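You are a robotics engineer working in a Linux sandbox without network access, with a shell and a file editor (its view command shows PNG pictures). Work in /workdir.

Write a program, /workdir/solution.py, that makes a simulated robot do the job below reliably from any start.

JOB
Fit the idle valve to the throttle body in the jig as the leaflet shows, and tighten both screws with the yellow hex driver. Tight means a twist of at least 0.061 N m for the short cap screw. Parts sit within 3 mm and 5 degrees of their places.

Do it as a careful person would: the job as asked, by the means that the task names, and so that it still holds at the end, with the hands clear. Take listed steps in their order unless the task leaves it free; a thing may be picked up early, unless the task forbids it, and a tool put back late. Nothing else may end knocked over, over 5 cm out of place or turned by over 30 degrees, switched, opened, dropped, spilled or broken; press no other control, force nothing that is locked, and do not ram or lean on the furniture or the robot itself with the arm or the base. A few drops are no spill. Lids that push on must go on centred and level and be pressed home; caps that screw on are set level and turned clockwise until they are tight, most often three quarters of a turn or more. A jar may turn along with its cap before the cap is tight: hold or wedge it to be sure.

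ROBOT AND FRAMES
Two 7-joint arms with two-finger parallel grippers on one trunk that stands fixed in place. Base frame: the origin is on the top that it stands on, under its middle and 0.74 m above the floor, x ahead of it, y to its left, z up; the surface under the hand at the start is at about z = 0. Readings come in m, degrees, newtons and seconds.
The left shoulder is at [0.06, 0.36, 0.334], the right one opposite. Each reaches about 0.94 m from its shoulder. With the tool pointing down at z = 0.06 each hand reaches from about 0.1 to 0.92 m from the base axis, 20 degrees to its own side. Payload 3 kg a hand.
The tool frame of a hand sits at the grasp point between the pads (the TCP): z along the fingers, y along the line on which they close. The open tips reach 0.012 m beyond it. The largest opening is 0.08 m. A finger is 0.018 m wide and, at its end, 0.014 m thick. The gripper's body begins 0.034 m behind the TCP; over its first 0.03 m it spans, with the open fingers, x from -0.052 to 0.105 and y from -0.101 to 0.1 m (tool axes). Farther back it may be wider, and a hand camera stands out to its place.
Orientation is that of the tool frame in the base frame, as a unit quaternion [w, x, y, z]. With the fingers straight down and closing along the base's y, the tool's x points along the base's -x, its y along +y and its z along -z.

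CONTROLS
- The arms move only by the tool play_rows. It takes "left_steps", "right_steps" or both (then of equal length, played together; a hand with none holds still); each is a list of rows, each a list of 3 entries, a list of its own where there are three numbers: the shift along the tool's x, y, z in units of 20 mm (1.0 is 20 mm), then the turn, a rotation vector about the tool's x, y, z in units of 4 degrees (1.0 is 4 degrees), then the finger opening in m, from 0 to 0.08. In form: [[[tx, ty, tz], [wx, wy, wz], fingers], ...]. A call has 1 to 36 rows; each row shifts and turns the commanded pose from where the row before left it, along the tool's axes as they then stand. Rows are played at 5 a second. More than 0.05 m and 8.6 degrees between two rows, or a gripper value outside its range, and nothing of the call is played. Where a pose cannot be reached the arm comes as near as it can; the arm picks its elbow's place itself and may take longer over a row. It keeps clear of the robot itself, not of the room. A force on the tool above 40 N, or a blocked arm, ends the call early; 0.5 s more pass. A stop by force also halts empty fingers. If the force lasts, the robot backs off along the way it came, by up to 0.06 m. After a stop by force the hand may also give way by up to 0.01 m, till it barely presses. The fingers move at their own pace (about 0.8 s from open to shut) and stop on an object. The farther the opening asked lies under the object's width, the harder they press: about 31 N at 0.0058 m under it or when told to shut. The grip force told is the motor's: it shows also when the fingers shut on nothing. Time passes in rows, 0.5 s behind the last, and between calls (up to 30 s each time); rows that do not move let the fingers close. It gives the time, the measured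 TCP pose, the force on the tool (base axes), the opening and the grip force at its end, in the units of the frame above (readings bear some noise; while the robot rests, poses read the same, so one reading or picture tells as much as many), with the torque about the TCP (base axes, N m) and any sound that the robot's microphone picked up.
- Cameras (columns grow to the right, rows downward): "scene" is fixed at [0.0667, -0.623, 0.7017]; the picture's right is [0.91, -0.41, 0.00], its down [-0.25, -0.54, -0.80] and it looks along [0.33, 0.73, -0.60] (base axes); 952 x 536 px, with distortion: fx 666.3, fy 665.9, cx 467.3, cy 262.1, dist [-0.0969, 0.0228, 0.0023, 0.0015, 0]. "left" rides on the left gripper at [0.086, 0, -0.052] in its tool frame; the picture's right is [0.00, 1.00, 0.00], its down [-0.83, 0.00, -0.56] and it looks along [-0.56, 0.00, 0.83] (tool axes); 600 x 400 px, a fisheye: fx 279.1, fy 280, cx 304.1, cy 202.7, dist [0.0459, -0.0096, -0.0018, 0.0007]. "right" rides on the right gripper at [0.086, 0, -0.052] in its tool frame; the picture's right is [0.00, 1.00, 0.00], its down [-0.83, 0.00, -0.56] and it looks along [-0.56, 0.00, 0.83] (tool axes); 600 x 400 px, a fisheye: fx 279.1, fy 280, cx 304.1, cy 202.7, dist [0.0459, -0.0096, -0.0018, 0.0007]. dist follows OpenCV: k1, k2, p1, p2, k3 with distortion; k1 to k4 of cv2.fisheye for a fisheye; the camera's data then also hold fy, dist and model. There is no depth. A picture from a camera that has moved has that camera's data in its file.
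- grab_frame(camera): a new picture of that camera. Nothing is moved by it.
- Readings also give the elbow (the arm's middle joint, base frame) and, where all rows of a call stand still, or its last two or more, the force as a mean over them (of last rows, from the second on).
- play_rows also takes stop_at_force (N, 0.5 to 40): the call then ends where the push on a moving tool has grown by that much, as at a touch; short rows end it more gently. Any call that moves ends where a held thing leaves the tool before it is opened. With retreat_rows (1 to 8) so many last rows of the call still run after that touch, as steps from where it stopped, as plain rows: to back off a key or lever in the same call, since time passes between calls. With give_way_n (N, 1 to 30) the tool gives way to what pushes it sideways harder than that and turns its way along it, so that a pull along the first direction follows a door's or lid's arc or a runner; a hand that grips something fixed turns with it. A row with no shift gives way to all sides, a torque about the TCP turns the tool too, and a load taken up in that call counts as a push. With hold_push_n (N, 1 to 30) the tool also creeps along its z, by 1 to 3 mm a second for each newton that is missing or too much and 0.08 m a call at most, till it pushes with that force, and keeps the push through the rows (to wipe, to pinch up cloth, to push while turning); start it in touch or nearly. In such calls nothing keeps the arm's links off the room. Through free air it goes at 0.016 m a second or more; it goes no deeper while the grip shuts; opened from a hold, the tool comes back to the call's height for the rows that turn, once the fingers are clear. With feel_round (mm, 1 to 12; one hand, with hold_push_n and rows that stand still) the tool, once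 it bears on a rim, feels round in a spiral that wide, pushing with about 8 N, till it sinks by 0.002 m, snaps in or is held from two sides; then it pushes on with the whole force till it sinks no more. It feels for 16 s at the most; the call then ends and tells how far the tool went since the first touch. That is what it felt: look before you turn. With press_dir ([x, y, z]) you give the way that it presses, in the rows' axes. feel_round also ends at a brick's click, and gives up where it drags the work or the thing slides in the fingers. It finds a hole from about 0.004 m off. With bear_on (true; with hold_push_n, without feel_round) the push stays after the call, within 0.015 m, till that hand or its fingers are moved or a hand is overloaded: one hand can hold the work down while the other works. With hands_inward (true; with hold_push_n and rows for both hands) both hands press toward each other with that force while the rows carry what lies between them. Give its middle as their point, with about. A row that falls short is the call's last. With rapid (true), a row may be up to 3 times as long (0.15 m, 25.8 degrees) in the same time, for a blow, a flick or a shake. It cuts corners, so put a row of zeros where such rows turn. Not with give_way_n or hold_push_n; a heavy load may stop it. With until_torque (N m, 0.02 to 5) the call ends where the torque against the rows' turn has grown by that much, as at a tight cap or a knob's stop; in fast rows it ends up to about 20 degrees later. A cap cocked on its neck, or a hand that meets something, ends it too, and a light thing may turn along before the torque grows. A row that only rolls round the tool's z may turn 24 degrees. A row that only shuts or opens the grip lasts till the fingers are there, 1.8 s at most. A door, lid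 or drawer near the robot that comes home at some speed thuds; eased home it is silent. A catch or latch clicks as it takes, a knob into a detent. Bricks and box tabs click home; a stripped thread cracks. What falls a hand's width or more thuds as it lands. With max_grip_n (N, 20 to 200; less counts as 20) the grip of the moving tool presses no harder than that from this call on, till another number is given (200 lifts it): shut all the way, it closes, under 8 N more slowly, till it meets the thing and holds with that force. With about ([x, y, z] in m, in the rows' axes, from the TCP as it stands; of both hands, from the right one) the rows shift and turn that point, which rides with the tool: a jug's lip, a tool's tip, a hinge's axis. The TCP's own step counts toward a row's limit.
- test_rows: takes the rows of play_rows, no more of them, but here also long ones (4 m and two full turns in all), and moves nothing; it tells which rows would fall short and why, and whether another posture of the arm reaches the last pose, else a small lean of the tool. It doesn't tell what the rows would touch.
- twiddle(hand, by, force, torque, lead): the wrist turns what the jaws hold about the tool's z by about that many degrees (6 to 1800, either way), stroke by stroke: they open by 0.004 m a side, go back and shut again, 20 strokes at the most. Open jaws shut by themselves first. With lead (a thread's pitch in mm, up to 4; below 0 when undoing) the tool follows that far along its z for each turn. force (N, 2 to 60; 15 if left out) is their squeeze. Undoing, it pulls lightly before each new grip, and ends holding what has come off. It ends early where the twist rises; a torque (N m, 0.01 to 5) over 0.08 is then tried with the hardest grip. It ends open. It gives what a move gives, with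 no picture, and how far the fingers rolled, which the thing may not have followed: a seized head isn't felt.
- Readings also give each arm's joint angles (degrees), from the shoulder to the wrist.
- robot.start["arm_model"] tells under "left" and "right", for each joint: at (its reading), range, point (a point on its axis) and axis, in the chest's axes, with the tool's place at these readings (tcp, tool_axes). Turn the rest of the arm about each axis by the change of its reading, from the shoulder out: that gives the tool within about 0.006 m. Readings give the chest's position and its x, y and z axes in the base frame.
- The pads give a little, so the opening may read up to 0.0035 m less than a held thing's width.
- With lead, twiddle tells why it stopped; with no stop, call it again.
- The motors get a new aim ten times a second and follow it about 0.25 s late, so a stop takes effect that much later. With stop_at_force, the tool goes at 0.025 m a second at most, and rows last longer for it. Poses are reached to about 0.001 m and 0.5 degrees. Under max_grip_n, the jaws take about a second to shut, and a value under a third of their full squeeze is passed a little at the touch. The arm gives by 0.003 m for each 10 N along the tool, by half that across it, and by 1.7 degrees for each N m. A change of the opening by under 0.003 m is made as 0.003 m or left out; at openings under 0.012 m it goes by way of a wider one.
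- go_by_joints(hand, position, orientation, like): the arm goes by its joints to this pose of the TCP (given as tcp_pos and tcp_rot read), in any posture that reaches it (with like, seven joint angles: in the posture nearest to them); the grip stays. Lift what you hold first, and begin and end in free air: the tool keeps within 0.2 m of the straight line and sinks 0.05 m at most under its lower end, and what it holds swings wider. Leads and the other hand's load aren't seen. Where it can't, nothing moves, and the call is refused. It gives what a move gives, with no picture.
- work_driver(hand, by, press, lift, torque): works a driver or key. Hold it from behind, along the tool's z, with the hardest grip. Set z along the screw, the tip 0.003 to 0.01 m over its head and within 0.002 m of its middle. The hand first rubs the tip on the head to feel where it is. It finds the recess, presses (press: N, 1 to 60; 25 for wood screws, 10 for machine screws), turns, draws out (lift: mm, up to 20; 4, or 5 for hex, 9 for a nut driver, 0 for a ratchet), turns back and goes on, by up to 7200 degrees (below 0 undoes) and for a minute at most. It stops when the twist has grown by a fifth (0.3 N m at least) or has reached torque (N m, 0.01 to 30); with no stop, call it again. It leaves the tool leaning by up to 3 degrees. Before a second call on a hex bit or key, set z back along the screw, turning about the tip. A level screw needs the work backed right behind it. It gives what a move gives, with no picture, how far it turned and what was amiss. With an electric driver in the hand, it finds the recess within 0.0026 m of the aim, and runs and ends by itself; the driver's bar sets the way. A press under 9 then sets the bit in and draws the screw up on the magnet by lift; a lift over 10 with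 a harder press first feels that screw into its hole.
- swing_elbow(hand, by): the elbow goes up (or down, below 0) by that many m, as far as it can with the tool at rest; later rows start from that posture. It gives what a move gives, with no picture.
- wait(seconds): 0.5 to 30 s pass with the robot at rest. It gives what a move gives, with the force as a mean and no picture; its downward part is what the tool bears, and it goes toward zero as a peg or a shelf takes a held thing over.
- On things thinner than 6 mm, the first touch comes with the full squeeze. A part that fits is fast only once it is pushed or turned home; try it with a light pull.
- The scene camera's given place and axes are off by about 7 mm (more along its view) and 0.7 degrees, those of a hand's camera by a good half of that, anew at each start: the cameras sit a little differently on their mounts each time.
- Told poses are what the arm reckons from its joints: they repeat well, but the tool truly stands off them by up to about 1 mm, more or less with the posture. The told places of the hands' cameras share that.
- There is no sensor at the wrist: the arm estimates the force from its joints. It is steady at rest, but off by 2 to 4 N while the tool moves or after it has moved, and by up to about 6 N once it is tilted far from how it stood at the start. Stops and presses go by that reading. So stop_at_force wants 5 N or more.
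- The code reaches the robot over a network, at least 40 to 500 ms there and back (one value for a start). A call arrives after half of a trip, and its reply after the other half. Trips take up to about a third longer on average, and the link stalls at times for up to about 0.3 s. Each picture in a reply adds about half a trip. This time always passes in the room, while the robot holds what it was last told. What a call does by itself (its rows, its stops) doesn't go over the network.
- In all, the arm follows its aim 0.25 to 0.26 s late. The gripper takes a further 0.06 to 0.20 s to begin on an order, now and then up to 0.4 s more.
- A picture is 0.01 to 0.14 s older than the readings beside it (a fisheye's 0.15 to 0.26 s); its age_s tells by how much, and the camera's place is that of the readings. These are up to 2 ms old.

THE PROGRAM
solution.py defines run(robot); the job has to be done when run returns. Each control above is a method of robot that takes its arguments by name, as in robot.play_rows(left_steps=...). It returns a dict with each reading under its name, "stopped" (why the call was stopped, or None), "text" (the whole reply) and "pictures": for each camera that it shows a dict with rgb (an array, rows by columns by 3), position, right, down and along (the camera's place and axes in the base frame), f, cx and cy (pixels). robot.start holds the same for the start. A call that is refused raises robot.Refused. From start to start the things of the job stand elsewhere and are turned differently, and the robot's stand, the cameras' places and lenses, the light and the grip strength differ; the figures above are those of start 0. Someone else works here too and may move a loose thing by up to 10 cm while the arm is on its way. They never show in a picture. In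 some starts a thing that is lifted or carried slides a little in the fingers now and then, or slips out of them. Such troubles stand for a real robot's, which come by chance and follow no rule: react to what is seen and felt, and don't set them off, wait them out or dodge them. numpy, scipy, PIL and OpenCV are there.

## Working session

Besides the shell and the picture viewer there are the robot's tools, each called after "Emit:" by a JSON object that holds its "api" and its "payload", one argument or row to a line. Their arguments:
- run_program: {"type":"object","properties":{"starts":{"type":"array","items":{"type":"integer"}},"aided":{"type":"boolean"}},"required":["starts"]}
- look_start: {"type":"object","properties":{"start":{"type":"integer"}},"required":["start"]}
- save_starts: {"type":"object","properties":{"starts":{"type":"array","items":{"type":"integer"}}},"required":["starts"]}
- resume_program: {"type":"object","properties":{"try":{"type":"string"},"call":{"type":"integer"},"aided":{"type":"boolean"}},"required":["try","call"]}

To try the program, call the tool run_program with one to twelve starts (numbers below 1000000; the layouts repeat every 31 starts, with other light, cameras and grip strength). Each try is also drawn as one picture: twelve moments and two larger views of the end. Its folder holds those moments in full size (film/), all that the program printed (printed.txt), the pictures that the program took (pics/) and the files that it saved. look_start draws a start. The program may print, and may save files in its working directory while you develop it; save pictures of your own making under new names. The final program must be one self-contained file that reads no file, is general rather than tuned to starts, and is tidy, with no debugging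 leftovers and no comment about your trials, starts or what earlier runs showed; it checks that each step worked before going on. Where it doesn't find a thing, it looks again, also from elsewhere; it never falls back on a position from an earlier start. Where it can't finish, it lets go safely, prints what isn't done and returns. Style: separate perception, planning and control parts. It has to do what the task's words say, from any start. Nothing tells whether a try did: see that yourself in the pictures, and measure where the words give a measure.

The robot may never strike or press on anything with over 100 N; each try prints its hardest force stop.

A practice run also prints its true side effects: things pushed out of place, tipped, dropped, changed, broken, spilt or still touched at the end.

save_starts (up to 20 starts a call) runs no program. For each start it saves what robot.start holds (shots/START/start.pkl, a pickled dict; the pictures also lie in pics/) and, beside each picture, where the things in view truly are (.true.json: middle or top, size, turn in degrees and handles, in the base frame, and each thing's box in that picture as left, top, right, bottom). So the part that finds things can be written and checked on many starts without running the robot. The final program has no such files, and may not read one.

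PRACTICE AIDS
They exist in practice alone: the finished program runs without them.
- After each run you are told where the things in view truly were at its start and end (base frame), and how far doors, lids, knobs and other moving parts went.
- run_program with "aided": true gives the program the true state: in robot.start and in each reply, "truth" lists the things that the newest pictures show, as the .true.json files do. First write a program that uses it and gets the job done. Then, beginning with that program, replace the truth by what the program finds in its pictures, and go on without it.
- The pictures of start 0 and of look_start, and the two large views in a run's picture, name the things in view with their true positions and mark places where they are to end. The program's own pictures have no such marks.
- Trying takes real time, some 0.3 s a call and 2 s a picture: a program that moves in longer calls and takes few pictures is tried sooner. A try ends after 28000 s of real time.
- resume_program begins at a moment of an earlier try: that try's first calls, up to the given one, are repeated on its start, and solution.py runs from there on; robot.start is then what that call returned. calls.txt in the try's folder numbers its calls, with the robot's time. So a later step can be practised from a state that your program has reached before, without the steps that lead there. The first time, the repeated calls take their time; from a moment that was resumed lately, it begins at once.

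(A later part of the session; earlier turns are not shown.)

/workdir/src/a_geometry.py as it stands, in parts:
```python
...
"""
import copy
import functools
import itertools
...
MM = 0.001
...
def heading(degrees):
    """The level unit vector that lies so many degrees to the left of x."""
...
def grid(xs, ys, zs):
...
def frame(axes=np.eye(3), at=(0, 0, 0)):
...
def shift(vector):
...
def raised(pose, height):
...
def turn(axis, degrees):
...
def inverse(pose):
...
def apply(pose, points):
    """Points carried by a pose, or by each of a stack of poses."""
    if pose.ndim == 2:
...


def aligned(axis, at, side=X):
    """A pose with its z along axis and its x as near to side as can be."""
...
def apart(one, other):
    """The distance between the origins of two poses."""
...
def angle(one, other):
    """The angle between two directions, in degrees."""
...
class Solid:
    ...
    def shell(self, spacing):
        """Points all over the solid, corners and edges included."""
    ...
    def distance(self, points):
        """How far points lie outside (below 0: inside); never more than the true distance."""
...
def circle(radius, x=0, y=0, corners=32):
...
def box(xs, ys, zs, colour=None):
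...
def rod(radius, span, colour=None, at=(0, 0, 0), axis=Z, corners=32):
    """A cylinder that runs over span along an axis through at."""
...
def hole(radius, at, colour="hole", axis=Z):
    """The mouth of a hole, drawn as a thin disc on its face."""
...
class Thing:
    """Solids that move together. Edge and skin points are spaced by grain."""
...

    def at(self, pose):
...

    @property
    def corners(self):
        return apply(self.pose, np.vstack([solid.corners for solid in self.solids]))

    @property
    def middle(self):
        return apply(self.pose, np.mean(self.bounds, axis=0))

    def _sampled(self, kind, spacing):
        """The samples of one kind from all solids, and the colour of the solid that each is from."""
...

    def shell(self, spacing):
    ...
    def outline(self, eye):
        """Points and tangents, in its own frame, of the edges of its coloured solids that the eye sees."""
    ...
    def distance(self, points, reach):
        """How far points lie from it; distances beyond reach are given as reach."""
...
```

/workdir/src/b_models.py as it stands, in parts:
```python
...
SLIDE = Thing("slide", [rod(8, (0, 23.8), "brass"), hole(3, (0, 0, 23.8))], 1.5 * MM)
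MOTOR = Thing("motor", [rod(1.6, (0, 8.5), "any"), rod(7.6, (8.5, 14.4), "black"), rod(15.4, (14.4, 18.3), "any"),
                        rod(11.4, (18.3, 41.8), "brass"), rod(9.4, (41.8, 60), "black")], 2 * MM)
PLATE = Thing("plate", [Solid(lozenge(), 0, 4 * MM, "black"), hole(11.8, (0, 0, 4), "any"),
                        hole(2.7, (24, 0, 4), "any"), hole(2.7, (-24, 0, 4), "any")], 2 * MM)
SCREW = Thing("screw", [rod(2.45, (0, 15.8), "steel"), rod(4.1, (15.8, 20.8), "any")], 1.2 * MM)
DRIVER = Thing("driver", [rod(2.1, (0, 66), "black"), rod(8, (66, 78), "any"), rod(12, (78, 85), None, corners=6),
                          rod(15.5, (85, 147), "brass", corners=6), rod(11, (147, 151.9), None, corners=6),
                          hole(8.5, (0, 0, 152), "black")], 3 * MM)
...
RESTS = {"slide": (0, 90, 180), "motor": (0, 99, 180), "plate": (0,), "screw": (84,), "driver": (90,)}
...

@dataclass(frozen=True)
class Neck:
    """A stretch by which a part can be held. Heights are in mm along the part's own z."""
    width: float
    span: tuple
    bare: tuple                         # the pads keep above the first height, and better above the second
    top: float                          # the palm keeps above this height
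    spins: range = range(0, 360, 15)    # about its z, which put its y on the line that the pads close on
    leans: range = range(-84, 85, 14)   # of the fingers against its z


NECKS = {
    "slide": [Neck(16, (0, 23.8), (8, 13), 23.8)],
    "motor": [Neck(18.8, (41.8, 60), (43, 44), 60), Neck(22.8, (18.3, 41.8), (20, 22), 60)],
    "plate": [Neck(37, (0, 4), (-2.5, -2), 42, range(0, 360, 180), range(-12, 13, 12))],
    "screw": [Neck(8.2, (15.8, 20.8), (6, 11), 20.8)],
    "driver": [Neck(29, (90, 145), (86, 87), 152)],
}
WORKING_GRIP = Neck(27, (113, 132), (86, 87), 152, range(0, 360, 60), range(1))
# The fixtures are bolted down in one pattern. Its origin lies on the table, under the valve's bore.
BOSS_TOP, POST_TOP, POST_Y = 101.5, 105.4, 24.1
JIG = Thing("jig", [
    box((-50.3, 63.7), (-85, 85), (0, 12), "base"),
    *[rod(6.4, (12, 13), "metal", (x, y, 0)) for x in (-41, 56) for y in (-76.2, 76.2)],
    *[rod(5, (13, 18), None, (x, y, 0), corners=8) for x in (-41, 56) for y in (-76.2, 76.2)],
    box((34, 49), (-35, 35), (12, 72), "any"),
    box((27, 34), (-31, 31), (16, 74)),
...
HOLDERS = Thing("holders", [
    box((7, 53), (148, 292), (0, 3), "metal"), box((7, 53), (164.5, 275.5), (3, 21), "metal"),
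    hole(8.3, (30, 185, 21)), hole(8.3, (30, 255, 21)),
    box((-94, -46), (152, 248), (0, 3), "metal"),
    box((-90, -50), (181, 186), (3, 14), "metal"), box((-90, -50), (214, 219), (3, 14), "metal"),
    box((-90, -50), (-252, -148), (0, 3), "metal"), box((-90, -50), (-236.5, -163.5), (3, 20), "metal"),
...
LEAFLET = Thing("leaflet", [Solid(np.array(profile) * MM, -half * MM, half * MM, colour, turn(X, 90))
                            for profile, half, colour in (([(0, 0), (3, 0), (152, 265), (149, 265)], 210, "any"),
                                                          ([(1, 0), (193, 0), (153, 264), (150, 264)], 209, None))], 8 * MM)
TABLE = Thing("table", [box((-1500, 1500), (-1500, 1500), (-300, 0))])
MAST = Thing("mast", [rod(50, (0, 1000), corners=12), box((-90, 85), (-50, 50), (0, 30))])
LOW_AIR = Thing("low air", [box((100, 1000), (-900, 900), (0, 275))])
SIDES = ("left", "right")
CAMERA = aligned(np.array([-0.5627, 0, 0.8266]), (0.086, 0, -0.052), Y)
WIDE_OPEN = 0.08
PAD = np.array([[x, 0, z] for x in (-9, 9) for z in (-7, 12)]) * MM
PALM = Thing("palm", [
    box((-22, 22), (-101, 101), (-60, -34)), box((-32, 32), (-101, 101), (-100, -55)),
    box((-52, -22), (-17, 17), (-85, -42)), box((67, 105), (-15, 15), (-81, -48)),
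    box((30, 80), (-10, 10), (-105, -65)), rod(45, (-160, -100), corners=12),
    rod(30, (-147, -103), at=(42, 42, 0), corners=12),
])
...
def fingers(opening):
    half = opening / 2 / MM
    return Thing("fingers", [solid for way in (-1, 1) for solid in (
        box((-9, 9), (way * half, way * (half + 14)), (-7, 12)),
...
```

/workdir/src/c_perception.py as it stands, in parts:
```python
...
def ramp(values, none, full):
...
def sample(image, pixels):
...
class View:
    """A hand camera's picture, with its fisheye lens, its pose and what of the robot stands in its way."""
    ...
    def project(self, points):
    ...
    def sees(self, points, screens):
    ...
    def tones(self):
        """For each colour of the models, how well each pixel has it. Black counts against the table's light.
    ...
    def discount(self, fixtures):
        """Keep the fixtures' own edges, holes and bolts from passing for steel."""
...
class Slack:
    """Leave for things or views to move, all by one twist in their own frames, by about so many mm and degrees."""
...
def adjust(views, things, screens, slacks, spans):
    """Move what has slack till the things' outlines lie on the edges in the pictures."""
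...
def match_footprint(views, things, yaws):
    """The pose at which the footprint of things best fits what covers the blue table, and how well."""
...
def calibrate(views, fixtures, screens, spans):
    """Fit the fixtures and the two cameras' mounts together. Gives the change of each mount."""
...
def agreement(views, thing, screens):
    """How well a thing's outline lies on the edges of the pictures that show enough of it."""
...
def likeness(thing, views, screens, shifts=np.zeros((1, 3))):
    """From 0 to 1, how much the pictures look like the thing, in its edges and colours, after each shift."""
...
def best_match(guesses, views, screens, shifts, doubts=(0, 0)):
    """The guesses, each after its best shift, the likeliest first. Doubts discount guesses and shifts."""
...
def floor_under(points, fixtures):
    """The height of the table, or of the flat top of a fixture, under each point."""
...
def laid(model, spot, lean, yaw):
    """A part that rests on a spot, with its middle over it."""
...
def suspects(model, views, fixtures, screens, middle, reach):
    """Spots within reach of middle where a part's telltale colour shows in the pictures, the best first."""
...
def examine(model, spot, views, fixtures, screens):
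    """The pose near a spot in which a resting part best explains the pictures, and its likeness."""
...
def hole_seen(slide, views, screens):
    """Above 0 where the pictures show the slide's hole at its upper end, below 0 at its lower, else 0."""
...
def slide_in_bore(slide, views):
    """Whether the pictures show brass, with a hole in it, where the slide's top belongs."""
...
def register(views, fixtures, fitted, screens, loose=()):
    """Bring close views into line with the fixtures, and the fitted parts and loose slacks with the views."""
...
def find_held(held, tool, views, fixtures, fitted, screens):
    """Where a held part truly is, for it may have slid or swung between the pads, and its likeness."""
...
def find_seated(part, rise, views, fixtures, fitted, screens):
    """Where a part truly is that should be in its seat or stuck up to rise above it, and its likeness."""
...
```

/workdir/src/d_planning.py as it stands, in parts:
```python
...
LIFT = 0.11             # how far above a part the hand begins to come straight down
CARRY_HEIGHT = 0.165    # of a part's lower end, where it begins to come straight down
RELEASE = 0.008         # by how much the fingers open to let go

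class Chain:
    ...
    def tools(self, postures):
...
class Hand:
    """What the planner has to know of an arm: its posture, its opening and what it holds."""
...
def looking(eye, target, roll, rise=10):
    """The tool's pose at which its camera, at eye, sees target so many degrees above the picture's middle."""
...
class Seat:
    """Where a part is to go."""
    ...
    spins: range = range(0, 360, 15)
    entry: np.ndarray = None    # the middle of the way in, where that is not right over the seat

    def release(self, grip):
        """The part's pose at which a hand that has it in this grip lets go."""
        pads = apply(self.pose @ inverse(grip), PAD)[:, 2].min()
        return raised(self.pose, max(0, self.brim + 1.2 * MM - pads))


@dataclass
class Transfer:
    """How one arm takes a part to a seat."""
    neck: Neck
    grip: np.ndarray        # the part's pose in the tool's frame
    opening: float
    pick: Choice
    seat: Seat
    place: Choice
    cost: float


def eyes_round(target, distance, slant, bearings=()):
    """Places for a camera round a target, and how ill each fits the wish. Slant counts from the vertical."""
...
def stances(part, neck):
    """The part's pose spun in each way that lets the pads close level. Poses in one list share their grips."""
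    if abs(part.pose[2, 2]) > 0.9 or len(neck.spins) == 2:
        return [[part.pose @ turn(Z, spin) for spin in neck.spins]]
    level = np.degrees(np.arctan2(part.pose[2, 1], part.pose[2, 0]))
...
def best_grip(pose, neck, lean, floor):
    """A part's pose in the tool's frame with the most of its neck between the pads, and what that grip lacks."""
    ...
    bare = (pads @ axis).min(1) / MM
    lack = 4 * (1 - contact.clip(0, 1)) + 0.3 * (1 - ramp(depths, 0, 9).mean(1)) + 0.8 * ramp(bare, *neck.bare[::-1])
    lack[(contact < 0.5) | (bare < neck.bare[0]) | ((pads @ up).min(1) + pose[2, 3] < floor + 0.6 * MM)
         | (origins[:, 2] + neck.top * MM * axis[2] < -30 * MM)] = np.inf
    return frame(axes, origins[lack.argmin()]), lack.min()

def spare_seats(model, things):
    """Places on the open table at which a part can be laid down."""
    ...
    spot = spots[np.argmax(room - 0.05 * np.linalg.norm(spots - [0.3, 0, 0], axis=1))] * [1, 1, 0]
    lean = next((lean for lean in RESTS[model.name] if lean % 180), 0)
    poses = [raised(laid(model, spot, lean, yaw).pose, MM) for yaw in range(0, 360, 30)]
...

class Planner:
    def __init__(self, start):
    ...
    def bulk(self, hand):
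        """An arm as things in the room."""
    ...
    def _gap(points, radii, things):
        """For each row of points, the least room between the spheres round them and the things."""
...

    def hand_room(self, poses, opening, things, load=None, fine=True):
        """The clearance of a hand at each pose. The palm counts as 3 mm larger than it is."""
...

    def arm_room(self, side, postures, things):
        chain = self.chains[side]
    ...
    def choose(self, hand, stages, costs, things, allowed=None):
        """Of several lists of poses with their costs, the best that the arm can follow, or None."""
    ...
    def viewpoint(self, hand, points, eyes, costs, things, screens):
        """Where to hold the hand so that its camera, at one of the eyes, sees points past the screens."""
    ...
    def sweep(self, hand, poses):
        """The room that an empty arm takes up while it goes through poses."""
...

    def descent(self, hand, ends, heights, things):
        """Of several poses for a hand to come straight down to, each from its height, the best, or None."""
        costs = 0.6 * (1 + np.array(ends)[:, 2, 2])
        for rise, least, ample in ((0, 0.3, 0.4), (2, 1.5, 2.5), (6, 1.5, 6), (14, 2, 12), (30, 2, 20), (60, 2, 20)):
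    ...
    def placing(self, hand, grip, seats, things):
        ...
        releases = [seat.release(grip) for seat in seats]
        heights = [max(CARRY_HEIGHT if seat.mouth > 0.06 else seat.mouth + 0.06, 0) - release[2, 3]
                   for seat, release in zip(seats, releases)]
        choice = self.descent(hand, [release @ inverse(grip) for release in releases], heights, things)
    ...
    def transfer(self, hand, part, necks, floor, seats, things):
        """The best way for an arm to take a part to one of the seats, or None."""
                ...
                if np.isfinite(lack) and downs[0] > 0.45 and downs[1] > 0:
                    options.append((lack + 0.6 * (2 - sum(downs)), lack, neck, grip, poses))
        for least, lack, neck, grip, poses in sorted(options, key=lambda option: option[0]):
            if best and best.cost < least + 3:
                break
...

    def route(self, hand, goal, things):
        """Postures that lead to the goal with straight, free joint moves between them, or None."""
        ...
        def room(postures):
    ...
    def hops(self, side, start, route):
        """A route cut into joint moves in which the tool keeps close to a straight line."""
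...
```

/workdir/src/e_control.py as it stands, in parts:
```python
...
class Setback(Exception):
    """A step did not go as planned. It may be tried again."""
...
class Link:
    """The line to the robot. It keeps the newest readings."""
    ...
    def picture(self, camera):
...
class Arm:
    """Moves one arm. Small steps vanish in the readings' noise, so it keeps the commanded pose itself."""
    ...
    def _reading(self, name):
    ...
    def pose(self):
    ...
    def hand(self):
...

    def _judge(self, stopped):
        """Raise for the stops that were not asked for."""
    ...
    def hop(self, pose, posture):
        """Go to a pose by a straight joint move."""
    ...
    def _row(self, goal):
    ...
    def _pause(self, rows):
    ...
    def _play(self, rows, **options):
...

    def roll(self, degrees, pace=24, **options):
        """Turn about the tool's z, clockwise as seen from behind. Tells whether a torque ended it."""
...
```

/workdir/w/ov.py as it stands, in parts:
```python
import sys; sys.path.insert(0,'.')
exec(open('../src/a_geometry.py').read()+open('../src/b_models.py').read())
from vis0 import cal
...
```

```bash
cd /workdir; python3 - <<'EOF'
p='src/b_models.py'; s=open(p).read()
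s=s.replace('''    leans: range = range(-84, 85, 14)   # of the fingers against its z
''','''    leans: range = range(-84, 85, 14)   # of the fingers against its z
    asides: tuple = (0,)                # shifts of the pads along its x
    slack: float = 2.8                  # how much less than its width the opening may read
''')
s=s.replace('Neck(37, (0, 4), (-2.5, -2), 42, range(0, 360, 180), range(-12, 13, 12))','Neck(37, (0, 4), (-2.5, -2), 42, range(0, 360, 180), range(-12, 13, 6))')
s=s.replace('Neck(29, (90, 145), (86, 87), 152)','Neck(31, (90, 145), (86, 87), 152, slack=7)')
open(p,'w').write(s)
p='src/d_planning.py'; s=open(p).read()
s=s.replace('''        return [[part.pose @ turn(Z, spin) for spin in neck.spins]]''','''        return [[part.pose @ turn(Z, spin) @ shift(aside * MM * X) for spin in neck.spins for aside in neck.asides]]''')
s=s.replace('''    lack = 4 * (1 - contact.clip(0, 1)) + 0.3 * (1 - ramp(depths, 0, 9).mean(1)) + 0.8 * ramp(bare, *neck.bare[::-1])
''','''    lack = (4 * (1 - contact.clip(0, 1)) + 0.3 * (1 - ramp(depths, 0, 9).mean(1)) + 0.8 * ramp(bare, *neck.bare[::-1])
            + 10 * np.abs(line[..., 0].mean(1)))
''')
s=s.replace("axis[2] < -30 * MM)]","axis[2] < -30.6 * MM)]")
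s=s.replace("costs = 0.6 * (1 + np.array(ends)[:, 2, 2])","costs = LEANING * (1 + np.array(ends)[:, 2, 2])").replace("lack + 0.6 * (2 - sum(downs))","lack + LEANING * (2 - sum(downs))")
s=s.replace("RELEASE = 0.008 ","LEANING = 2.0           # the cost of a level hand against one that points down\nRELEASE = 0.008 ")
s=s.replace("best.cost < least + 3","best.cost < least + 2")
s=s.replace('''def spare_seats(model, things):''','''def bundle(part, floor):
    """A lying part as an upright disc and its neck: pinched from any side, it can at least be moved."""
    size = (part.bounds[1] - part.bounds[0]) / MM
    disc = Thing("bundle", [rod(size.max() / 2, (0, size.min()))]).at(shift(np.r_[part.middle[:2], floor]))
    return disc, Neck(size.max(), (0.2 * size.min(), 0.6 * size.min()), (0.6, 0.7), size.min(), leans=range(-36, 37, 12),
                      asides=(-5, -2.5, 0, 2.5, 5), slack=size.max() - 3)


def spare_seats(model, things):''')
s=s.replace('''    lean = next((lean for lean in RESTS[model.name] if lean % 180), 0)''','''    lean = next((lean for lean in RESTS.get(model.name, ()) if lean % 180), 0)''')
s=s.replace("heights = [max(CARRY_HEIGHT if seat.mouth > 0.06 else seat.mouth + 0.06, 0) - release[2, 3]\n                   for seat, release in zip(seats, releases)]","heights = [min(CARRY_HEIGHT, seat.mouth + 0.06) - release[2, 3] for seat, release in zip(seats, releases)]")
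open(p,'w').write(s)
EOF
cd w; cat > tr.py <<'EOF'
from tp import *
def hands_of(st,P,fixed):
    hands={}
    for side,way in (('left',1),('right',-1)):
        poses=np.array([aligned(-Z,(0.3,0.52*way,0.38),heading(a)) for a in (180,150,210)])
        hands[side]=Hand(side,P.choose(Hand(side,np.radians(st[side+'_joint angles']),.08),poses[:,None],np.zeros(3),fixed+[LOW_AIR]).posture,.08)
    return hands
if __name__=='__main__':
 for n in map(int,sys.argv[1:]):
    st,B,F,leaf,parts,drv=world(n,np.random.default_rng(0)); P=Planner(st); fixed=[TABLE,MAST]+[c.pedestal for c in P.chains.values()]; hands=hands_of(st,P,fixed)
    posts=[Seat(B@shift([0,y*.0241,.0975]),.1094,.1094) for y in (-1,1)]
    things=fixed+F+[leaf,drv,MOTOR.at(raised(B,.0871)),PLATE.at(raised(B,.1054)@turn(Z,90))]
    for p in parts:
        if p.name!='screw': continue
        fl=floor_under(p.middle[None],F)[0]; line=f'{n} {((p.middle-B[:3,3])*1000).round()[:2]} '; t0=time.time()
        def best(part,necks,seats):
            res=[P.transfer(hands[s],part,necks,fl,seats,things+P.bulk(hands['left' if s=='right' else 'right'])) for s in SIDES]
            return min([r.cost for r in res if r],default=None)
        for yaw in range(0,360,45):
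            q=laid(SCREW,np.r_[p.middle[:2],fl],84,yaw)
            if min(f.distance(q.shell(.002),.01).min() for f in F)<-.0005: line+=' ---'; continue
            c=best(q,NECKS['screw'],posts[:1]),best(q,NECKS['screw'],posts[1:])
            line+=' '+'/'.join('%.0f'%x if x else 'X' for x in c)
            if None in c and not best(q,NECKS['screw'],spare_seats(SCREW,things[1:])): line+='!'
        d,nk=bundle(p,fl); c=best(d,[nk],spare_seats(d,things[1:]))
        print(line,' bundle',c and round(c,1),'%.0fs'%(time.time()-t0),flush=True)
EOF
export OMP_NUM_THREADS=1 OPENBLAS_NUM_THREADS=1; (python3 tr.py 17 20 25 5 > /tmp/o1 2>&1 &) ; python3 tr.py 8 19 24 15; sleep 5; cat /tmp/o1
```

```text
8 [ -49. -244.]  --- --- --- --- --- --- --- ---  bundle 4.5 6s
8 [ -38. -164.]  X/X! X/X! 6/6 8/8 X/X! X/X! X/X! X/X!  bundle 4.1 15s
19 [   6. -384.]  7/8 6/7 8/9 7/7 9/9 8/8 8/8 13/13  bundle 4.5 30s
19 [-11.  82.]  X/X! X/X! X/X! 8/7 7/7 9/9 X/X! X/X!  bundle 4.7 18s
24 [43. 49.]  X/X! X/X! X/X! X/X! X/X! X/X! X/X! X/X!  bundle None 19s
15 [-80.   3.]  X/X! X/X! X/X! X/X! X/X! 7/7 8/7 9/7  bundle 6.0 19s
15 [  28. -184.]  X/X! X/X! X/X! 6/7 12/6 13/6 X/X! X/X!  bundle 3.9 19s
17 [ 76. -31.]  X/X! X/X! X/X! X/X! X/X! X/X! X/X! X/X!  bundle None 20s
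17 [  48. -138.]  9/7 8/7 X/X! X/X! X/X! 8/7 X/X! 8/6  bundle 3.5 17s
20 [ 81. -32.]  X/X! X/X! 7/8 X/X! X/X! X/X! X/X! X/X!  bundle None 17s
20 [ -54. -104.]  8/6 X/X! X/X! X/X! X/X! X/X! X/X! 9/8  bundle 3.6 17s
25 [ 69. 106.]  X/X! X/X! 8/7 X/X! X/X! X/X! X/X! 11/8  bundle 3.8 12s
25 [72. 64.]  X/X! --- --- --- X/X! --- --- ---  bundle None 10s
5 [-120.  -99.]  X/7 X/X! 9/9 11/10 X/7 X/X! X/X! X/7  bundle 3.9 17s
```

```bash
cd /workdir/w; cat > ts.py <<'EOF'
from tr import *
def culprit(P,pose,opening,things):
    best=(1,None)
    for nm,T,sp,r in [('fing',fingers(round(opening,3)),.004,0)]+[(f'palm{k}',Thing('p',[s]),.011,.003) for k,s in enumerate(PALM.solids)]:
        pts=apply(pose,T.shell(sp))
        for t in things:
            d=t.distance(pts,.03).min()-r
            if d<best[0]: best=(d,nm+':'+t.name)
    return '%s %.1f'%(best[1],best[0]*1000)
for n,xy in ((24,(43,49)),(17,(76,-31)),(20,(81,-32)),(25,(72,64))):
    st,B,F,leaf,parts,drv=world(n,np.random.default_rng(0)); P=Planner(st)
    things=F+[leaf,drv,MOTOR.at(raised(B,.0871)),PLATE.at(raised(B,.1054)@turn(Z,90))]
    p=[p for p in parts if np.linalg.norm((p.middle-B[:3,3])[:2]*1000-xy)<2][0]; fl=floor_under(p.middle[None],F)[0]
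    print(n,xy,'leaflet',p6(inverse(B)@leaf.pose),'dist',leaf.distance(p.middle[None],.3))
    d,nk=bundle(p,fl); res=[]
    for lean in range(-60,61,6):
        poses=stances(d,nk)[0]; g,lack=best_grip(poses[0],nk,lean,fl)
        if not np.isfinite(lack): continue
        ends=np.array([raised(q@inverse(g),.002) for q in poses]); room=P.hand_room(ends,.027,things+[TABLE]); k=room.argmax()
        res.append((room[k],lean,k//5*15,k%5,culprit(P,ends[k],.027,things+[TABLE])))
    for r in sorted(res,reverse=True)[:5]: print('   %.1f'%(r[0]*1000),r[1:])
EOF
python3 ts.py
```

```text
24 (43, 49) leaflet [102.56  72.63   0.     0.     0.     2.  ] dist [0.06]
   -1.9 (-60, np.int64(120), np.int64(4), 'fing:jig -1.9')
   -3.5 (-54, np.int64(120), np.int64(4), 'fing:jig -3.5')
   -3.6 (-48, np.int64(120), np.int64(4), 'fing:jig -3.6')
   -3.8 (-24, np.int64(105), np.int64(4), 'palm0:leaflet -3.8')
   -3.9 (-42, np.int64(120), np.int64(4), 'fing:jig -3.9')
17 (76, -31) leaflet [162.61 107.06   0.     0.     0.   -12.  ] dist [0.051]
   -1.4 (-30, np.int64(0), np.int64(3), 'palm3:plate -1.4')
   -3.2 (-24, np.int64(15), np.int64(3), 'fing:jig -3.2')
   -3.7 (-18, np.int64(15), np.int64(4), 'fing:jig -3.7')
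   -3.9 (-36, np.int64(0), np.int64(0), 'palm2:leaflet -3.9')
   -4.8 (-12, np.int64(15), np.int64(4), 'palm0:jig -4.8')
20 (81, -32) leaflet [ 155.51 -123.68    0.      0.      0.      1.  ] dist [0.065]
   2.8 (-36, np.int64(0), np.int64(3), 'fing:table 2.8')
   1.4 (-30, np.int64(0), np.int64(4), 'palm3:plate 1.4')
   -0.3 (-18, np.int64(15), np.int64(4), 'fing:jig -0.3')
   -0.3 (-24, np.int64(15), np.int64(4), 'fing:jig -0.3')
   -2.0 (-42, np.int64(345), np.int64(0), 'fing:jig -2.0')
25 (72, 64) leaflet [126.63 102.95   0.     0.     0.     3.  ] dist [0.051]
   -1.4 (-6, np.int64(0), np.int64(4), 'palm1:jig -1.4')
   -1.5 (-30, np.int64(0), np.int64(3), 'fing:jig -1.5')
   -1.8 (-12, np.int64(0), np.int64(4), 'fing:jig -1.8')
   -1.8 (-24, np.int64(0), np.int64(4), 'fing:jig -1.8')
   -2.5 (-18, np.int64(0), np.int64(4), 'fing:jig -2.5')
```

```bash
cd /workdir; python3 - <<'EOF'
p='src/b_models.py'; s=open(p).read()
s=s.replace('''    asides: tuple = (0,)                # shifts of the pads along its x
''','')
open(p,'w').write(s)
p='src/a_geometry.py'; s=open(p).read()
s=s.replace('''    """Points carried by a pose, or by each of a stack of poses."""''','''    """Points carried by a pose, or by each of a stack of poses, which may have points of their own."""''')
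open(p,'w').write(s)
p='src/d_planning.py'; s=open(p).read()
s=s.replace(" @ shift(aside * MM * X) for spin in neck.spins for aside in neck.asides]]"," for spin in neck.spins]]")
old=s[s.index("def bundle("):s.index("def spare_seats")]
new='''def pinches(part, floor, settings):
    """Tool poses that take a lying part between the pads at any angle, with their openings and what each lacks.

    A setting is spin, lean and roll of the hand (degrees) and its shift across and along the pads (mm).
    """
    poses = np.tile(np.eye(4), (len(settings), 1, 1))
    poses[:, :3, :3] = Rotation.from_euler("ZYX", settings[:, :3] + [0, 180, 0], degrees=True).as_matrix()
    axes, core = poses[:, :3, :3], apply(part.pose, 0.62 * part.bounds[1][2] * Z)
    inner = np.column_stack([settings[:, 3:] * MM, np.zeros(len(settings))])
    openings = 2 * np.abs((part.corners - core) @ axes[:, :, 1].T + inner[:, 1]).max(0) + 4 * MM
    openings = openings.clip(0.013)
    sag = 9 * MM * np.abs(axes[:, 2, 0]) + (openings / 2 + 14 * MM) * np.abs(axes[:, 2, 1]) - 12 * MM * axes[:, 2, 2]
    inner[:, 2] = (core[2] - floor - 0.6 * MM - sag - (inner * axes[:, 2]).sum(1)) / axes[:, 2, 2]
    poses[:, :3, 3] = core - (axes @ inner[:, :, None])[:, :, 0]
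    bite = np.minimum(inner - PAD.min(0), PAD.max(0) - inner)[:, ::2].min(1) / MM
    lack = 3 * np.exp(0.8 - bite.clip(-3)) + (settings[:, 1] / 60) ** 2 + np.abs(settings[:, 4]) / 30
    return poses, openings, lack + 1000 * (openings - WIDE_OPEN).clip(0)


'''
s=s.replace(old,new)
old=s[s.index("    def hand_room("):s.index("    def arm_room")]
new='''    def hand_room(self, poses, openings, things, load=None, fine=True):
        """The clearance of a hand at each pose. The palm counts as 2 mm larger than it is."""
        parts = [fingers(0).shell((4 if fine else 12) * MM), PALM.shell((9 if fine else 22) * MM),
                 load.shell(8 * MM) if load else np.zeros((0, 3))]
        points, kinds = np.vstack(parts), np.repeat(range(3), [len(part) for part in parts])
        spread = np.outer((kinds == 0) * np.sign(points[:, 1]) / 2, Y)
        poses, openings = np.asarray(poses), np.broadcast_to(openings, len(poses))[:, None, None]
        return np.concatenate([self._gap(apply(poses[k:k + 100], points + openings[k:k + 100] * spread),
                                         (kinds == 1) * 2 * MM, things) for k in range(0, len(poses), 100)])

'''
s=s.replace(old,new)
s=s.replace('''    def route(self, hand, goal, things):''','''    def rough_picks(self, part, floor, things):
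        """Pinches that get at a part in a tight corner, found by trying and improving, with openings and costs."""
        def rate(settings, fine):
            poses, openings, costs = pinches(part, floor, settings)
            above = raised(poses, 3 * MM)
            room = np.minimum(self.hand_room(above, openings, things, fine=fine),
                              self.hand_room(above, openings / 3, things, fine=False)) / MM
            return costs + np.maximum(3.3 - room, 0) ** 1.5

        reach = np.array([180, 60, 10, 9, 25])
        settings = self.random.uniform(-reach, reach, (4000, 5))
        settings = settings[np.argsort(pinches(part, floor, settings)[2])[:1500]]
        settings = settings[np.argsort(rate(settings, False))[:40]]
        for step in np.geomspace(1, 0.15, 10):
            tries = settings + self.random.normal(0, step, (8, 40, 5)) * [12, 9, 3, 2, 5] * (np.arange(8) > 0)[:, None, None]
            settings = tries[rate(tries.reshape(-1, 5), step < 0.3).reshape(8, 40).argmin(0), np.arange(40)]
        return *pinches(part, floor, settings)[:2], rate(settings, True), settings

    def route(self, hand, goal, things):''')
open(p,'w').write(s)
p='src/b_models.py'; s=open(p).read()
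s=s.replace("    half = opening / 2 / MM\n","    half = max(opening / 2 / MM, 0.01)\n")
open(p,'w').write(s)
EOF
cd w; cat > ts.py <<'EOF'
from tr import *
def culprit(P,pose,opening,things):
    best=(1,None)
    for nm,T,sp,r in [('fing',fingers(round(opening,3)),.004,0)]+[(f'palm{k}',Thing('p',[s]),.009,.002) for k,s in enumerate(PALM.solids)]:
        pts=apply(pose,T.shell(sp))
        for t in things:
            d=t.distance(pts,.03).min()-r
            if d<best[0]: best=(d,nm+':'+t.name)
    return '%s %.1f'%(best[1],best[0]*1000)
cases=((24,(43,49),(150,)),(17,(76,-31),(0,45,90,135)),(20,(81,-32),(0,45,90,135)),(25,(72,64),(0,)))
for n,xy,yaws in cases[int(sys.argv[1])::2]:
    st,B,F,leaf,parts,drv=world(n,np.random.default_rng(0)); P=Planner(st)
    p=[p for p in parts if np.linalg.norm((p.middle-B[:3,3])[:2]*1000-xy)<2][0]; fl=floor_under(p.middle[None],F)[0]
    for yaw in yaws:
      q=laid(SCREW,np.r_[p.middle[:2],fl],84,yaw)
      for extra in ([],[MOTOR.at(raised(B,.0871)),PLATE.at(raised(B,.1054)@turn(Z,90))]):
        things=F+[leaf,drv,TABLE]+extra; t0=time.time()
        poses,op,c,S=P.rough_picks(q,fl,things); o=np.argsort(c)
        print(n,q.pose[:3,2].round(1),len(extra),'%.0fs'%(time.time()-t0),'costs',c[o][[0,5,15]].round(1),S[o[0]].round(),'%.0f'%(op[o[0]]*1000),culprit(P,raised(poses[o[0]],.006),op[o[0]],things),flush=True)
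EOF
export OMP_NUM_THREADS=1 OPENBLAS_NUM_THREADS=1; (python3 ts.py 0 > /tmp/o1 2>&1 &) ; python3 ts.py 1; sleep 5; cat /tmp/o1
```

```text
17 [ 0.  -1.   0.1] 0 5s costs [2.3 3.9 7.3] [-2.  6. -0.  3. 25.] 80 palm1:jig 3.7
17 [ 0.  -1.   0.1] 2 6s costs [2.4 6.7 9.6] [ 2.  7.  0.  4. 21.] 73 palm1:jig 4.1
17 [ 0.7 -0.7  0.1] 0 5s costs [1.8 3.9 6.1] [ 2. 10. -0. -1. 16.] 59 fing:jig 3.1
17 [ 0.7 -0.7  0.1] 2 6s costs [1.9 2.9 7.7] [ 1.  4.  0.  7. 18.] 63 palm3:plate 2.9
17 [ 1.  -0.   0.1] 0 5s costs [1.7 2.7 5.5] [ 0.  6. -0.  2. 22.] 55 palm1:jig 4.4
17 [ 1.  -0.   0.1] 2 6s costs [1.7 2.3 6.6] [ 1. 10.  0. -2. 21.] 54 palm3:plate 3.4
17 [0.7 0.7 0.1] 0 5s costs [1.5 4.2 6.4] [-1.  3.  0.  5. 25.] 71 palm1:jig 3.5
17 [0.7 0.7 0.1] 2 6s costs [2.4 6.5 9.1] [ 2.  9.  0.  0. 20.] 61 palm3:plate 2.7
25 [ 0.  -1.   0.1] 0 5s costs [1.3 1.9 8.8] [  7.   4.  -0.   7. -12.] 44 palm1:jig 3.3
25 [ 0.  -1.   0.1] 2 5s costs [1.4 2.6 9.7] [ 7.  4. -0.  6. -1.] 28 fing:jig 2.6
24 [0.5 0.9 0.1] 0 7s costs [ 6.  11.9 15.8] [-124.  -17.    0.   -0.   23.] 59 fing:jig 2.2
24 [0.5 0.9 0.1] 2 8s costs [ 5.5 10.  16.1] [-110.  -24.    0.    2.   30.] 74 fing:jig 3.0
20 [ 0.  -1.   0.1] 0 4s costs [1.1 1.5 2. ] [-1. -0.  1.  6. 20.] 71 palm1:jig 3.8
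20 [ 0.  -1.   0.1] 2 5s costs [1.3 2.  2.6] [-0. 36.  0. -6.  0.] 31 fing:jig 5.0
20 [ 0.7 -0.7  0.1] 0 4s costs [1.  1.3 2. ] [-1.  0. -0.  5. 19.] 64 palm3:jig 4.2
20 [ 0.7 -0.7  0.1] 2 5s costs [1.1 1.3 1.7] [ 0. 33.  0. -7.  0.] 26 fing:jig 4.4
20 [ 1.  -0.   0.1] 0 4s costs [1.  1.1 1.7] [-3. 31. -0. -7. -1.] 13 fing:jig 4.2
20 [ 1.  -0.   0.1] 2 5s costs [1.1 1.3 1.7] [-2. 33. -0. -7. -2.] 15 fing:jig 4.8
20 [0.7 0.7 0.1] 0 4s costs [1.  1.3 1.8] [ 3. 33.  0. -7.  0.] 25 fing:jig 4.4
20 [0.7 0.7 0.1] 2 5s costs [1.2 1.3 1.7] [ 3. 34.  1. -7.  2.] 24 fing:jig 4.7
```

```bash
cd /workdir; python3 - <<'EOF'
p='src/d_planning.py'; s=open(p).read()
old=s[s.index("def spare_seats"):s.index("class Planner")]
new='''def spare_seats(part, things, spins=range(1)):
    """Places on the open table at which a part can be laid down the way up that it is."""
    spots = grid(np.arange(0.18, 0.46, 0.02), np.arange(-0.44, 0.31, 0.02), [0.008])
    room = np.min([thing.distance(spots, 0.12) for thing in things if thing is not TABLE], 0)
    spot = spots[np.argmax(room - 0.08 * np.linalg.norm(spots - [0.3, 0, 0], axis=1))] * [1, 1, 0]
    centred = shift(-np.r_[part.middle[:2], part.corners[:, 2].min() - 0.7 * MM]) @ part.pose
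    return [Seat(shift(spot) @ turn(Z, yaw) @ centred, 0.03, spins=spins, guided=False) for yaw in range(0, 360, 30)]


'''
s=s.replace(old,new)
s=s.replace('''    entry: np.ndarray = None    # the middle of the way in, where that is not right over the seat
''','''    entry: Thing = None         # a loose part with a hole that it has to go through first
    guided: bool = True         # it goes into or over something, and is not merely laid down
''')
s=s.replace('''        return raised(self.pose, max(0, self.brim + 1.2 * MM - pads))
''','''        return raised(self.pose, max(0, self.brim + 1.2 * MM - pads))

    def axis(self, height):
        """The point at which a part's lower end has to be at that height."""
        point = self.pose[:3, 3]
        if self.entry and height > self.mouth - 1.2 * MM:
            holes = apply(self.entry.pose, np.array([X, -X]) * POST_Y * MM)
            point = holes[np.linalg.norm(holes - point, axis=1).argmin()]
        return np.r_[point[:2], height]

    def holds(self, part):
        return apart(part.pose, self.pose) < 2.2 * MM and angle(part.pose[:3, 2], Z) < 5
''')
old=s[s.index("@dataclass\nclass Transfer"):s.index("def eyes_round")]
new='''@dataclass
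class Transfer:
    """How one arm takes a part to a seat."""
    grip: np.ndarray        # the part's pose in the tool's frame
    opening: float
    widths: tuple           # the least and the most that the opening may read once the part is held
    pick: Choice
    seats: list
    cost: float


'''
s=s.replace(old,new)
old=s[s.index("    def descent("):s.index("    def route(")]
new='''    def descent(self, hand, ends, heights, things, openings, costs=0.0):
        """Of several poses for a hand to come straight down to, each from its height, the best, or None."""
        ends = np.asarray(ends)
        heights, openings = np.broadcast_to(heights, len(ends)), np.broadcast_to(openings, len(ends))
        costs = costs + LEANING * (1 + ends[:, 2, 2])
        for rise, least, ample in ((0, 0.2, 0.3), (2, 1, 2.5), (6, 1, 6), (14, 1, 12), (30, 1.5, 20), (60, 2, 20)):
            alive = np.flatnonzero(np.isfinite(costs))
            if len(alive):
                poses = [raised(ends[k], min(rise * MM, heights[k])) for k in alive]
                room = self.hand_room(poses, openings[alive], things) / MM
                costs[alive] += np.where(room > least, 0.8 * ramp(room, ample, least) ** 2, np.inf)
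        return self.choose(hand, [[raised(end, height), end] for end, height in zip(ends, heights)], costs, things)

    def placing(self, hand, grip, width, seats, things):
        """The best seat for a part in this grip, spun as the part will be, and the way down to it; or None."""
        seats = [replace(seat, pose=seat.pose @ turn(Z, spin)) for seat in seats for spin in seat.spins]
        releases = np.array([seat.release(grip) for seat in seats])
        heights = np.minimum([seat.mouth + 0.06 for seat in seats], CARRY_HEIGHT) - releases[:, 2, 3]
        choice = self.descent(hand, releases @ inverse(grip), heights, things, width + RELEASE)
        return choice and (seats[choice.index], choice)

    def transfer(self, hand, part, necks, floors, seats, things):
        """The best way for an arm to take a part by a neck to one of the seats, or None."""
        options, best = [], None
        for neck, floor in itertools.product(necks, floors):
            for poses, lean in itertools.product(stances(part, neck), neck.leans):
                grip, lack = best_grip(poses[0], neck, lean, floor)
                placed = [seat.pose @ turn(Z, spin) for seat in seats[:2] for spin in seat.spins]
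                downs = [-(np.array(ends) @ inverse(grip))[:, 2, 2].min() for ends in (poses, placed)]
                if np.isfinite(lack) and downs[0] > 0.45 and downs[1] > 0:
                    options.append((lack + LEANING * (2 - sum(downs)), lack, neck, grip, poses))
        for least, lack, neck, grip, poses in sorted(options, key=lambda option: option[0]):
            if best and best.cost < least + 2:
                break
            width = neck.width * MM
            openings = np.repeat([width + 12 * MM, width + 5.5 * MM], len(poses))
            pick = self.descent(hand, np.array(poses * 2) @ inverse(grip), LIFT, things + [part], openings,
                                np.repeat([0, 1.2], len(poses)))
            placing = pick and self.placing(hand, grip, width, seats, things)
            cost = lack + pick.cost + placing[1].cost if placing else np.inf
            if cost < (best.cost if best else np.inf):
                best = Transfer(grip, openings[pick.index], (width - neck.slack * MM, width + 1.5 * MM), pick, seats, cost)
        return best

    def rough_picks(self, part, floor, things):
        """Pinches that get at a part in a tight corner, found by trying and improving, with openings and costs."""
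        def rate(settings, fine):
            poses, openings, costs = pinches(part, floor, settings)
            above = raised(poses, 3 * MM)
            room = np.minimum(self.hand_room(above, openings, things, fine=fine),
                              self.hand_room(above, openings / 3, things, fine=False)) / MM
            return costs + np.maximum(3.3 - room, 0) ** 1.5

        reach = np.array([180, 60, 10, 9, 25])
        settings = self.random.uniform(-reach, reach, (6000, 5))
        settings = settings[np.argsort(pinches(part, floor, settings)[2])[:2500]]
        settings = settings[np.argsort(rate(settings, False))[:40]]
        for step in np.geomspace(1, 0.12, 16):
            changes = self.random.normal(0, step, (8, 40, 5)) * [12, 9, 3, 2, 5]
            tries = np.concatenate([[settings], settings + changes])
            settings = tries[rate(tries.reshape(-1, 5), step < 0.3).reshape(9, 40).argmin(0), np.arange(40)]
        return *pinches(part, floor, settings)[:2], rate(settings, True)

    def rescue(self, hand, part, picks, things):
        """The best way for an arm to take a part to the open table by one of the rough picks, or None."""
        poses, openings, costs = picks
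        pick = self.descent(hand, poses, LIFT, things, openings, costs)
        if pick:
            grip = inverse(poses[pick.index]) @ part.pose
            grip = shift(-part.at(grip).middle * Y) @ grip
            return Transfer(grip, openings[pick.index], (2.5 * MM, WIDE_OPEN), pick, spare_seats(part, things), pick.cost)
        return None

'''
s=s.replace(old,new)
open(p,'w').write(s)

p='src/e_control.py'; s=open(p).read()
s=s.replace('''    def _judge(self, stopped):''','''    @property
    def held(self):
        return self.load.at(self.pose @ self.load.pose)

    def holding(self, pose):
        """The tool's pose at which the held part is at pose."""
        return pose @ inverse(self.load.pose)

    def _judge(self, stopped):''')
old=s[s.index("    def roll("):]
new='''    def rise_to(self, height):
        if height > self.aim[2, 3]:
            self.move(raised(self.aim, height - self.aim[2, 3]))

    def roll(self, degrees, **options):
        """Turn the held part about its own z, clockwise as seen from above. Tells whether a torque ended it."""
        start, count = self.aim @ self.load.pose, int(abs(degrees) / 8.3) + 1
        rows = [self._row(self.holding(start @ turn(Z, -degrees * k / count))) for k in range(1, count + 1)]
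        stopped = self._play(rows + self._pause(0 if options else 1), **options)
        self.aim = self.pose if stopped else raised(self.aim, self.pose[2, 3] - self.aim[2, 3])
        return stopped


class Scene:
    """What is known to be where."""

    def __init__(self):
        self.fixtures = []      # the jig and the holders
        self.others = []        # the leaflet and the driver in its stand
        self.loose = []         # parts as they were last seen lying about, the surest first
        self.fitted = []
        self.unknown = [LOW_AIR]

    @property
    def bench(self):
        return self.fixtures[0].pose

    @property
    def solid(self):
        return self.fixtures + self.others + self.fitted + self.loose

    def forget(self, part):
        """Strike out what was thought to be at a part's place."""
        for things in (self.others, self.loose, self.fitted):
            things[:] = [thing for thing in things
                         if thing.name != part.name or np.linalg.norm(thing.middle - part.middle) > 0.012]


class Crew:
    """Both arms, led round all that is known. One works while the other is parked or looks on."""

    def __init__(self, link, scene):
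        self.link, self.scene, self.planner = link, scene, Planner(link.readings)
        self.arms = {side: Arm(link, side) for side in SIDES}
        self.trunk = [MAST] + [chain.pedestal for chain in self.planner.chains.values()]
        self.rests = {}
        for side, way in zip(SIDES, (1, -1)):
            poses = np.array([[aligned(-Z, (0.3, 0.52 * way, 0.38), heading(yaw))] for yaw in (150, 180, 210)])
            self.rests[side] = self.planner.choose(self.arms[side].hand, poses, np.zeros(3), self.trunk + [LOW_AIR])

    def other(self, side):
        return self.arms[SIDES[side == "left"]]

    def parked(self, side):
        return apart(self.arms[side].pose, self.rests[side].poses[0]) < 0.01

    def obstacles(self, side, alone=False):
        """All that an arm has to keep clear of, now or once the other one is parked."""
        other = self.other(side).hand
        if alone:
            other = replace(other, posture=self.rests[other.side].posture)
        return [TABLE] + self.trunk + self.scene.solid + self.scene.unknown + self.planner.bulk(other)

    def nearest(self, point):
        """The arms, the one that is better placed for that point first."""
        return sorted(self.arms.values(), key=lambda arm: 0.12 * self.parked(arm.side)
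                      + np.linalg.norm(point - self.planner.chains[arm.side].points[1]))

    def travel(self, choice):
        arm, chain = self.arms[choice.side], self.planner.chains[choice.side]
        route = self.planner.route(arm.hand, choice.posture, self.obstacles(arm.side))
        if route is None:
            raise Setback(f"there is no free way for the {arm.side} arm")
        for posture in self.planner.hops(arm.side, arm.hand.posture, route)[:-1]:
            arm.hop(chain.tools(posture)[0], posture)
        arm.hop(choice.poses[0], choice.posture)

    def park(self, side):
        if not self.parked(side):
            self.travel(self.rests[side])

    def park_both(self):
        for side in ("right", "left", "right"):
            with contextlib.suppress(Setback):
                self.park(side)

    def go_alone(self, choice):
        self.park(self.other(choice.side).side)
        self.travel(choice)
'''
s=s.replace(old,new)
open(p,'w').write(s)
p='src/a_geometry.py'; s=open(p).read()
s=s.replace("import copy\n","import contextlib\nimport copy\n")
open(p,'w').write(s)
EOF
cat > src/f_job.py <<'EOF'
# ======================================================================================
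# The job: finding the parts
# ======================================================================================

def around(point, radius):
    """A point and four more round it: what a picture of something there has to show."""
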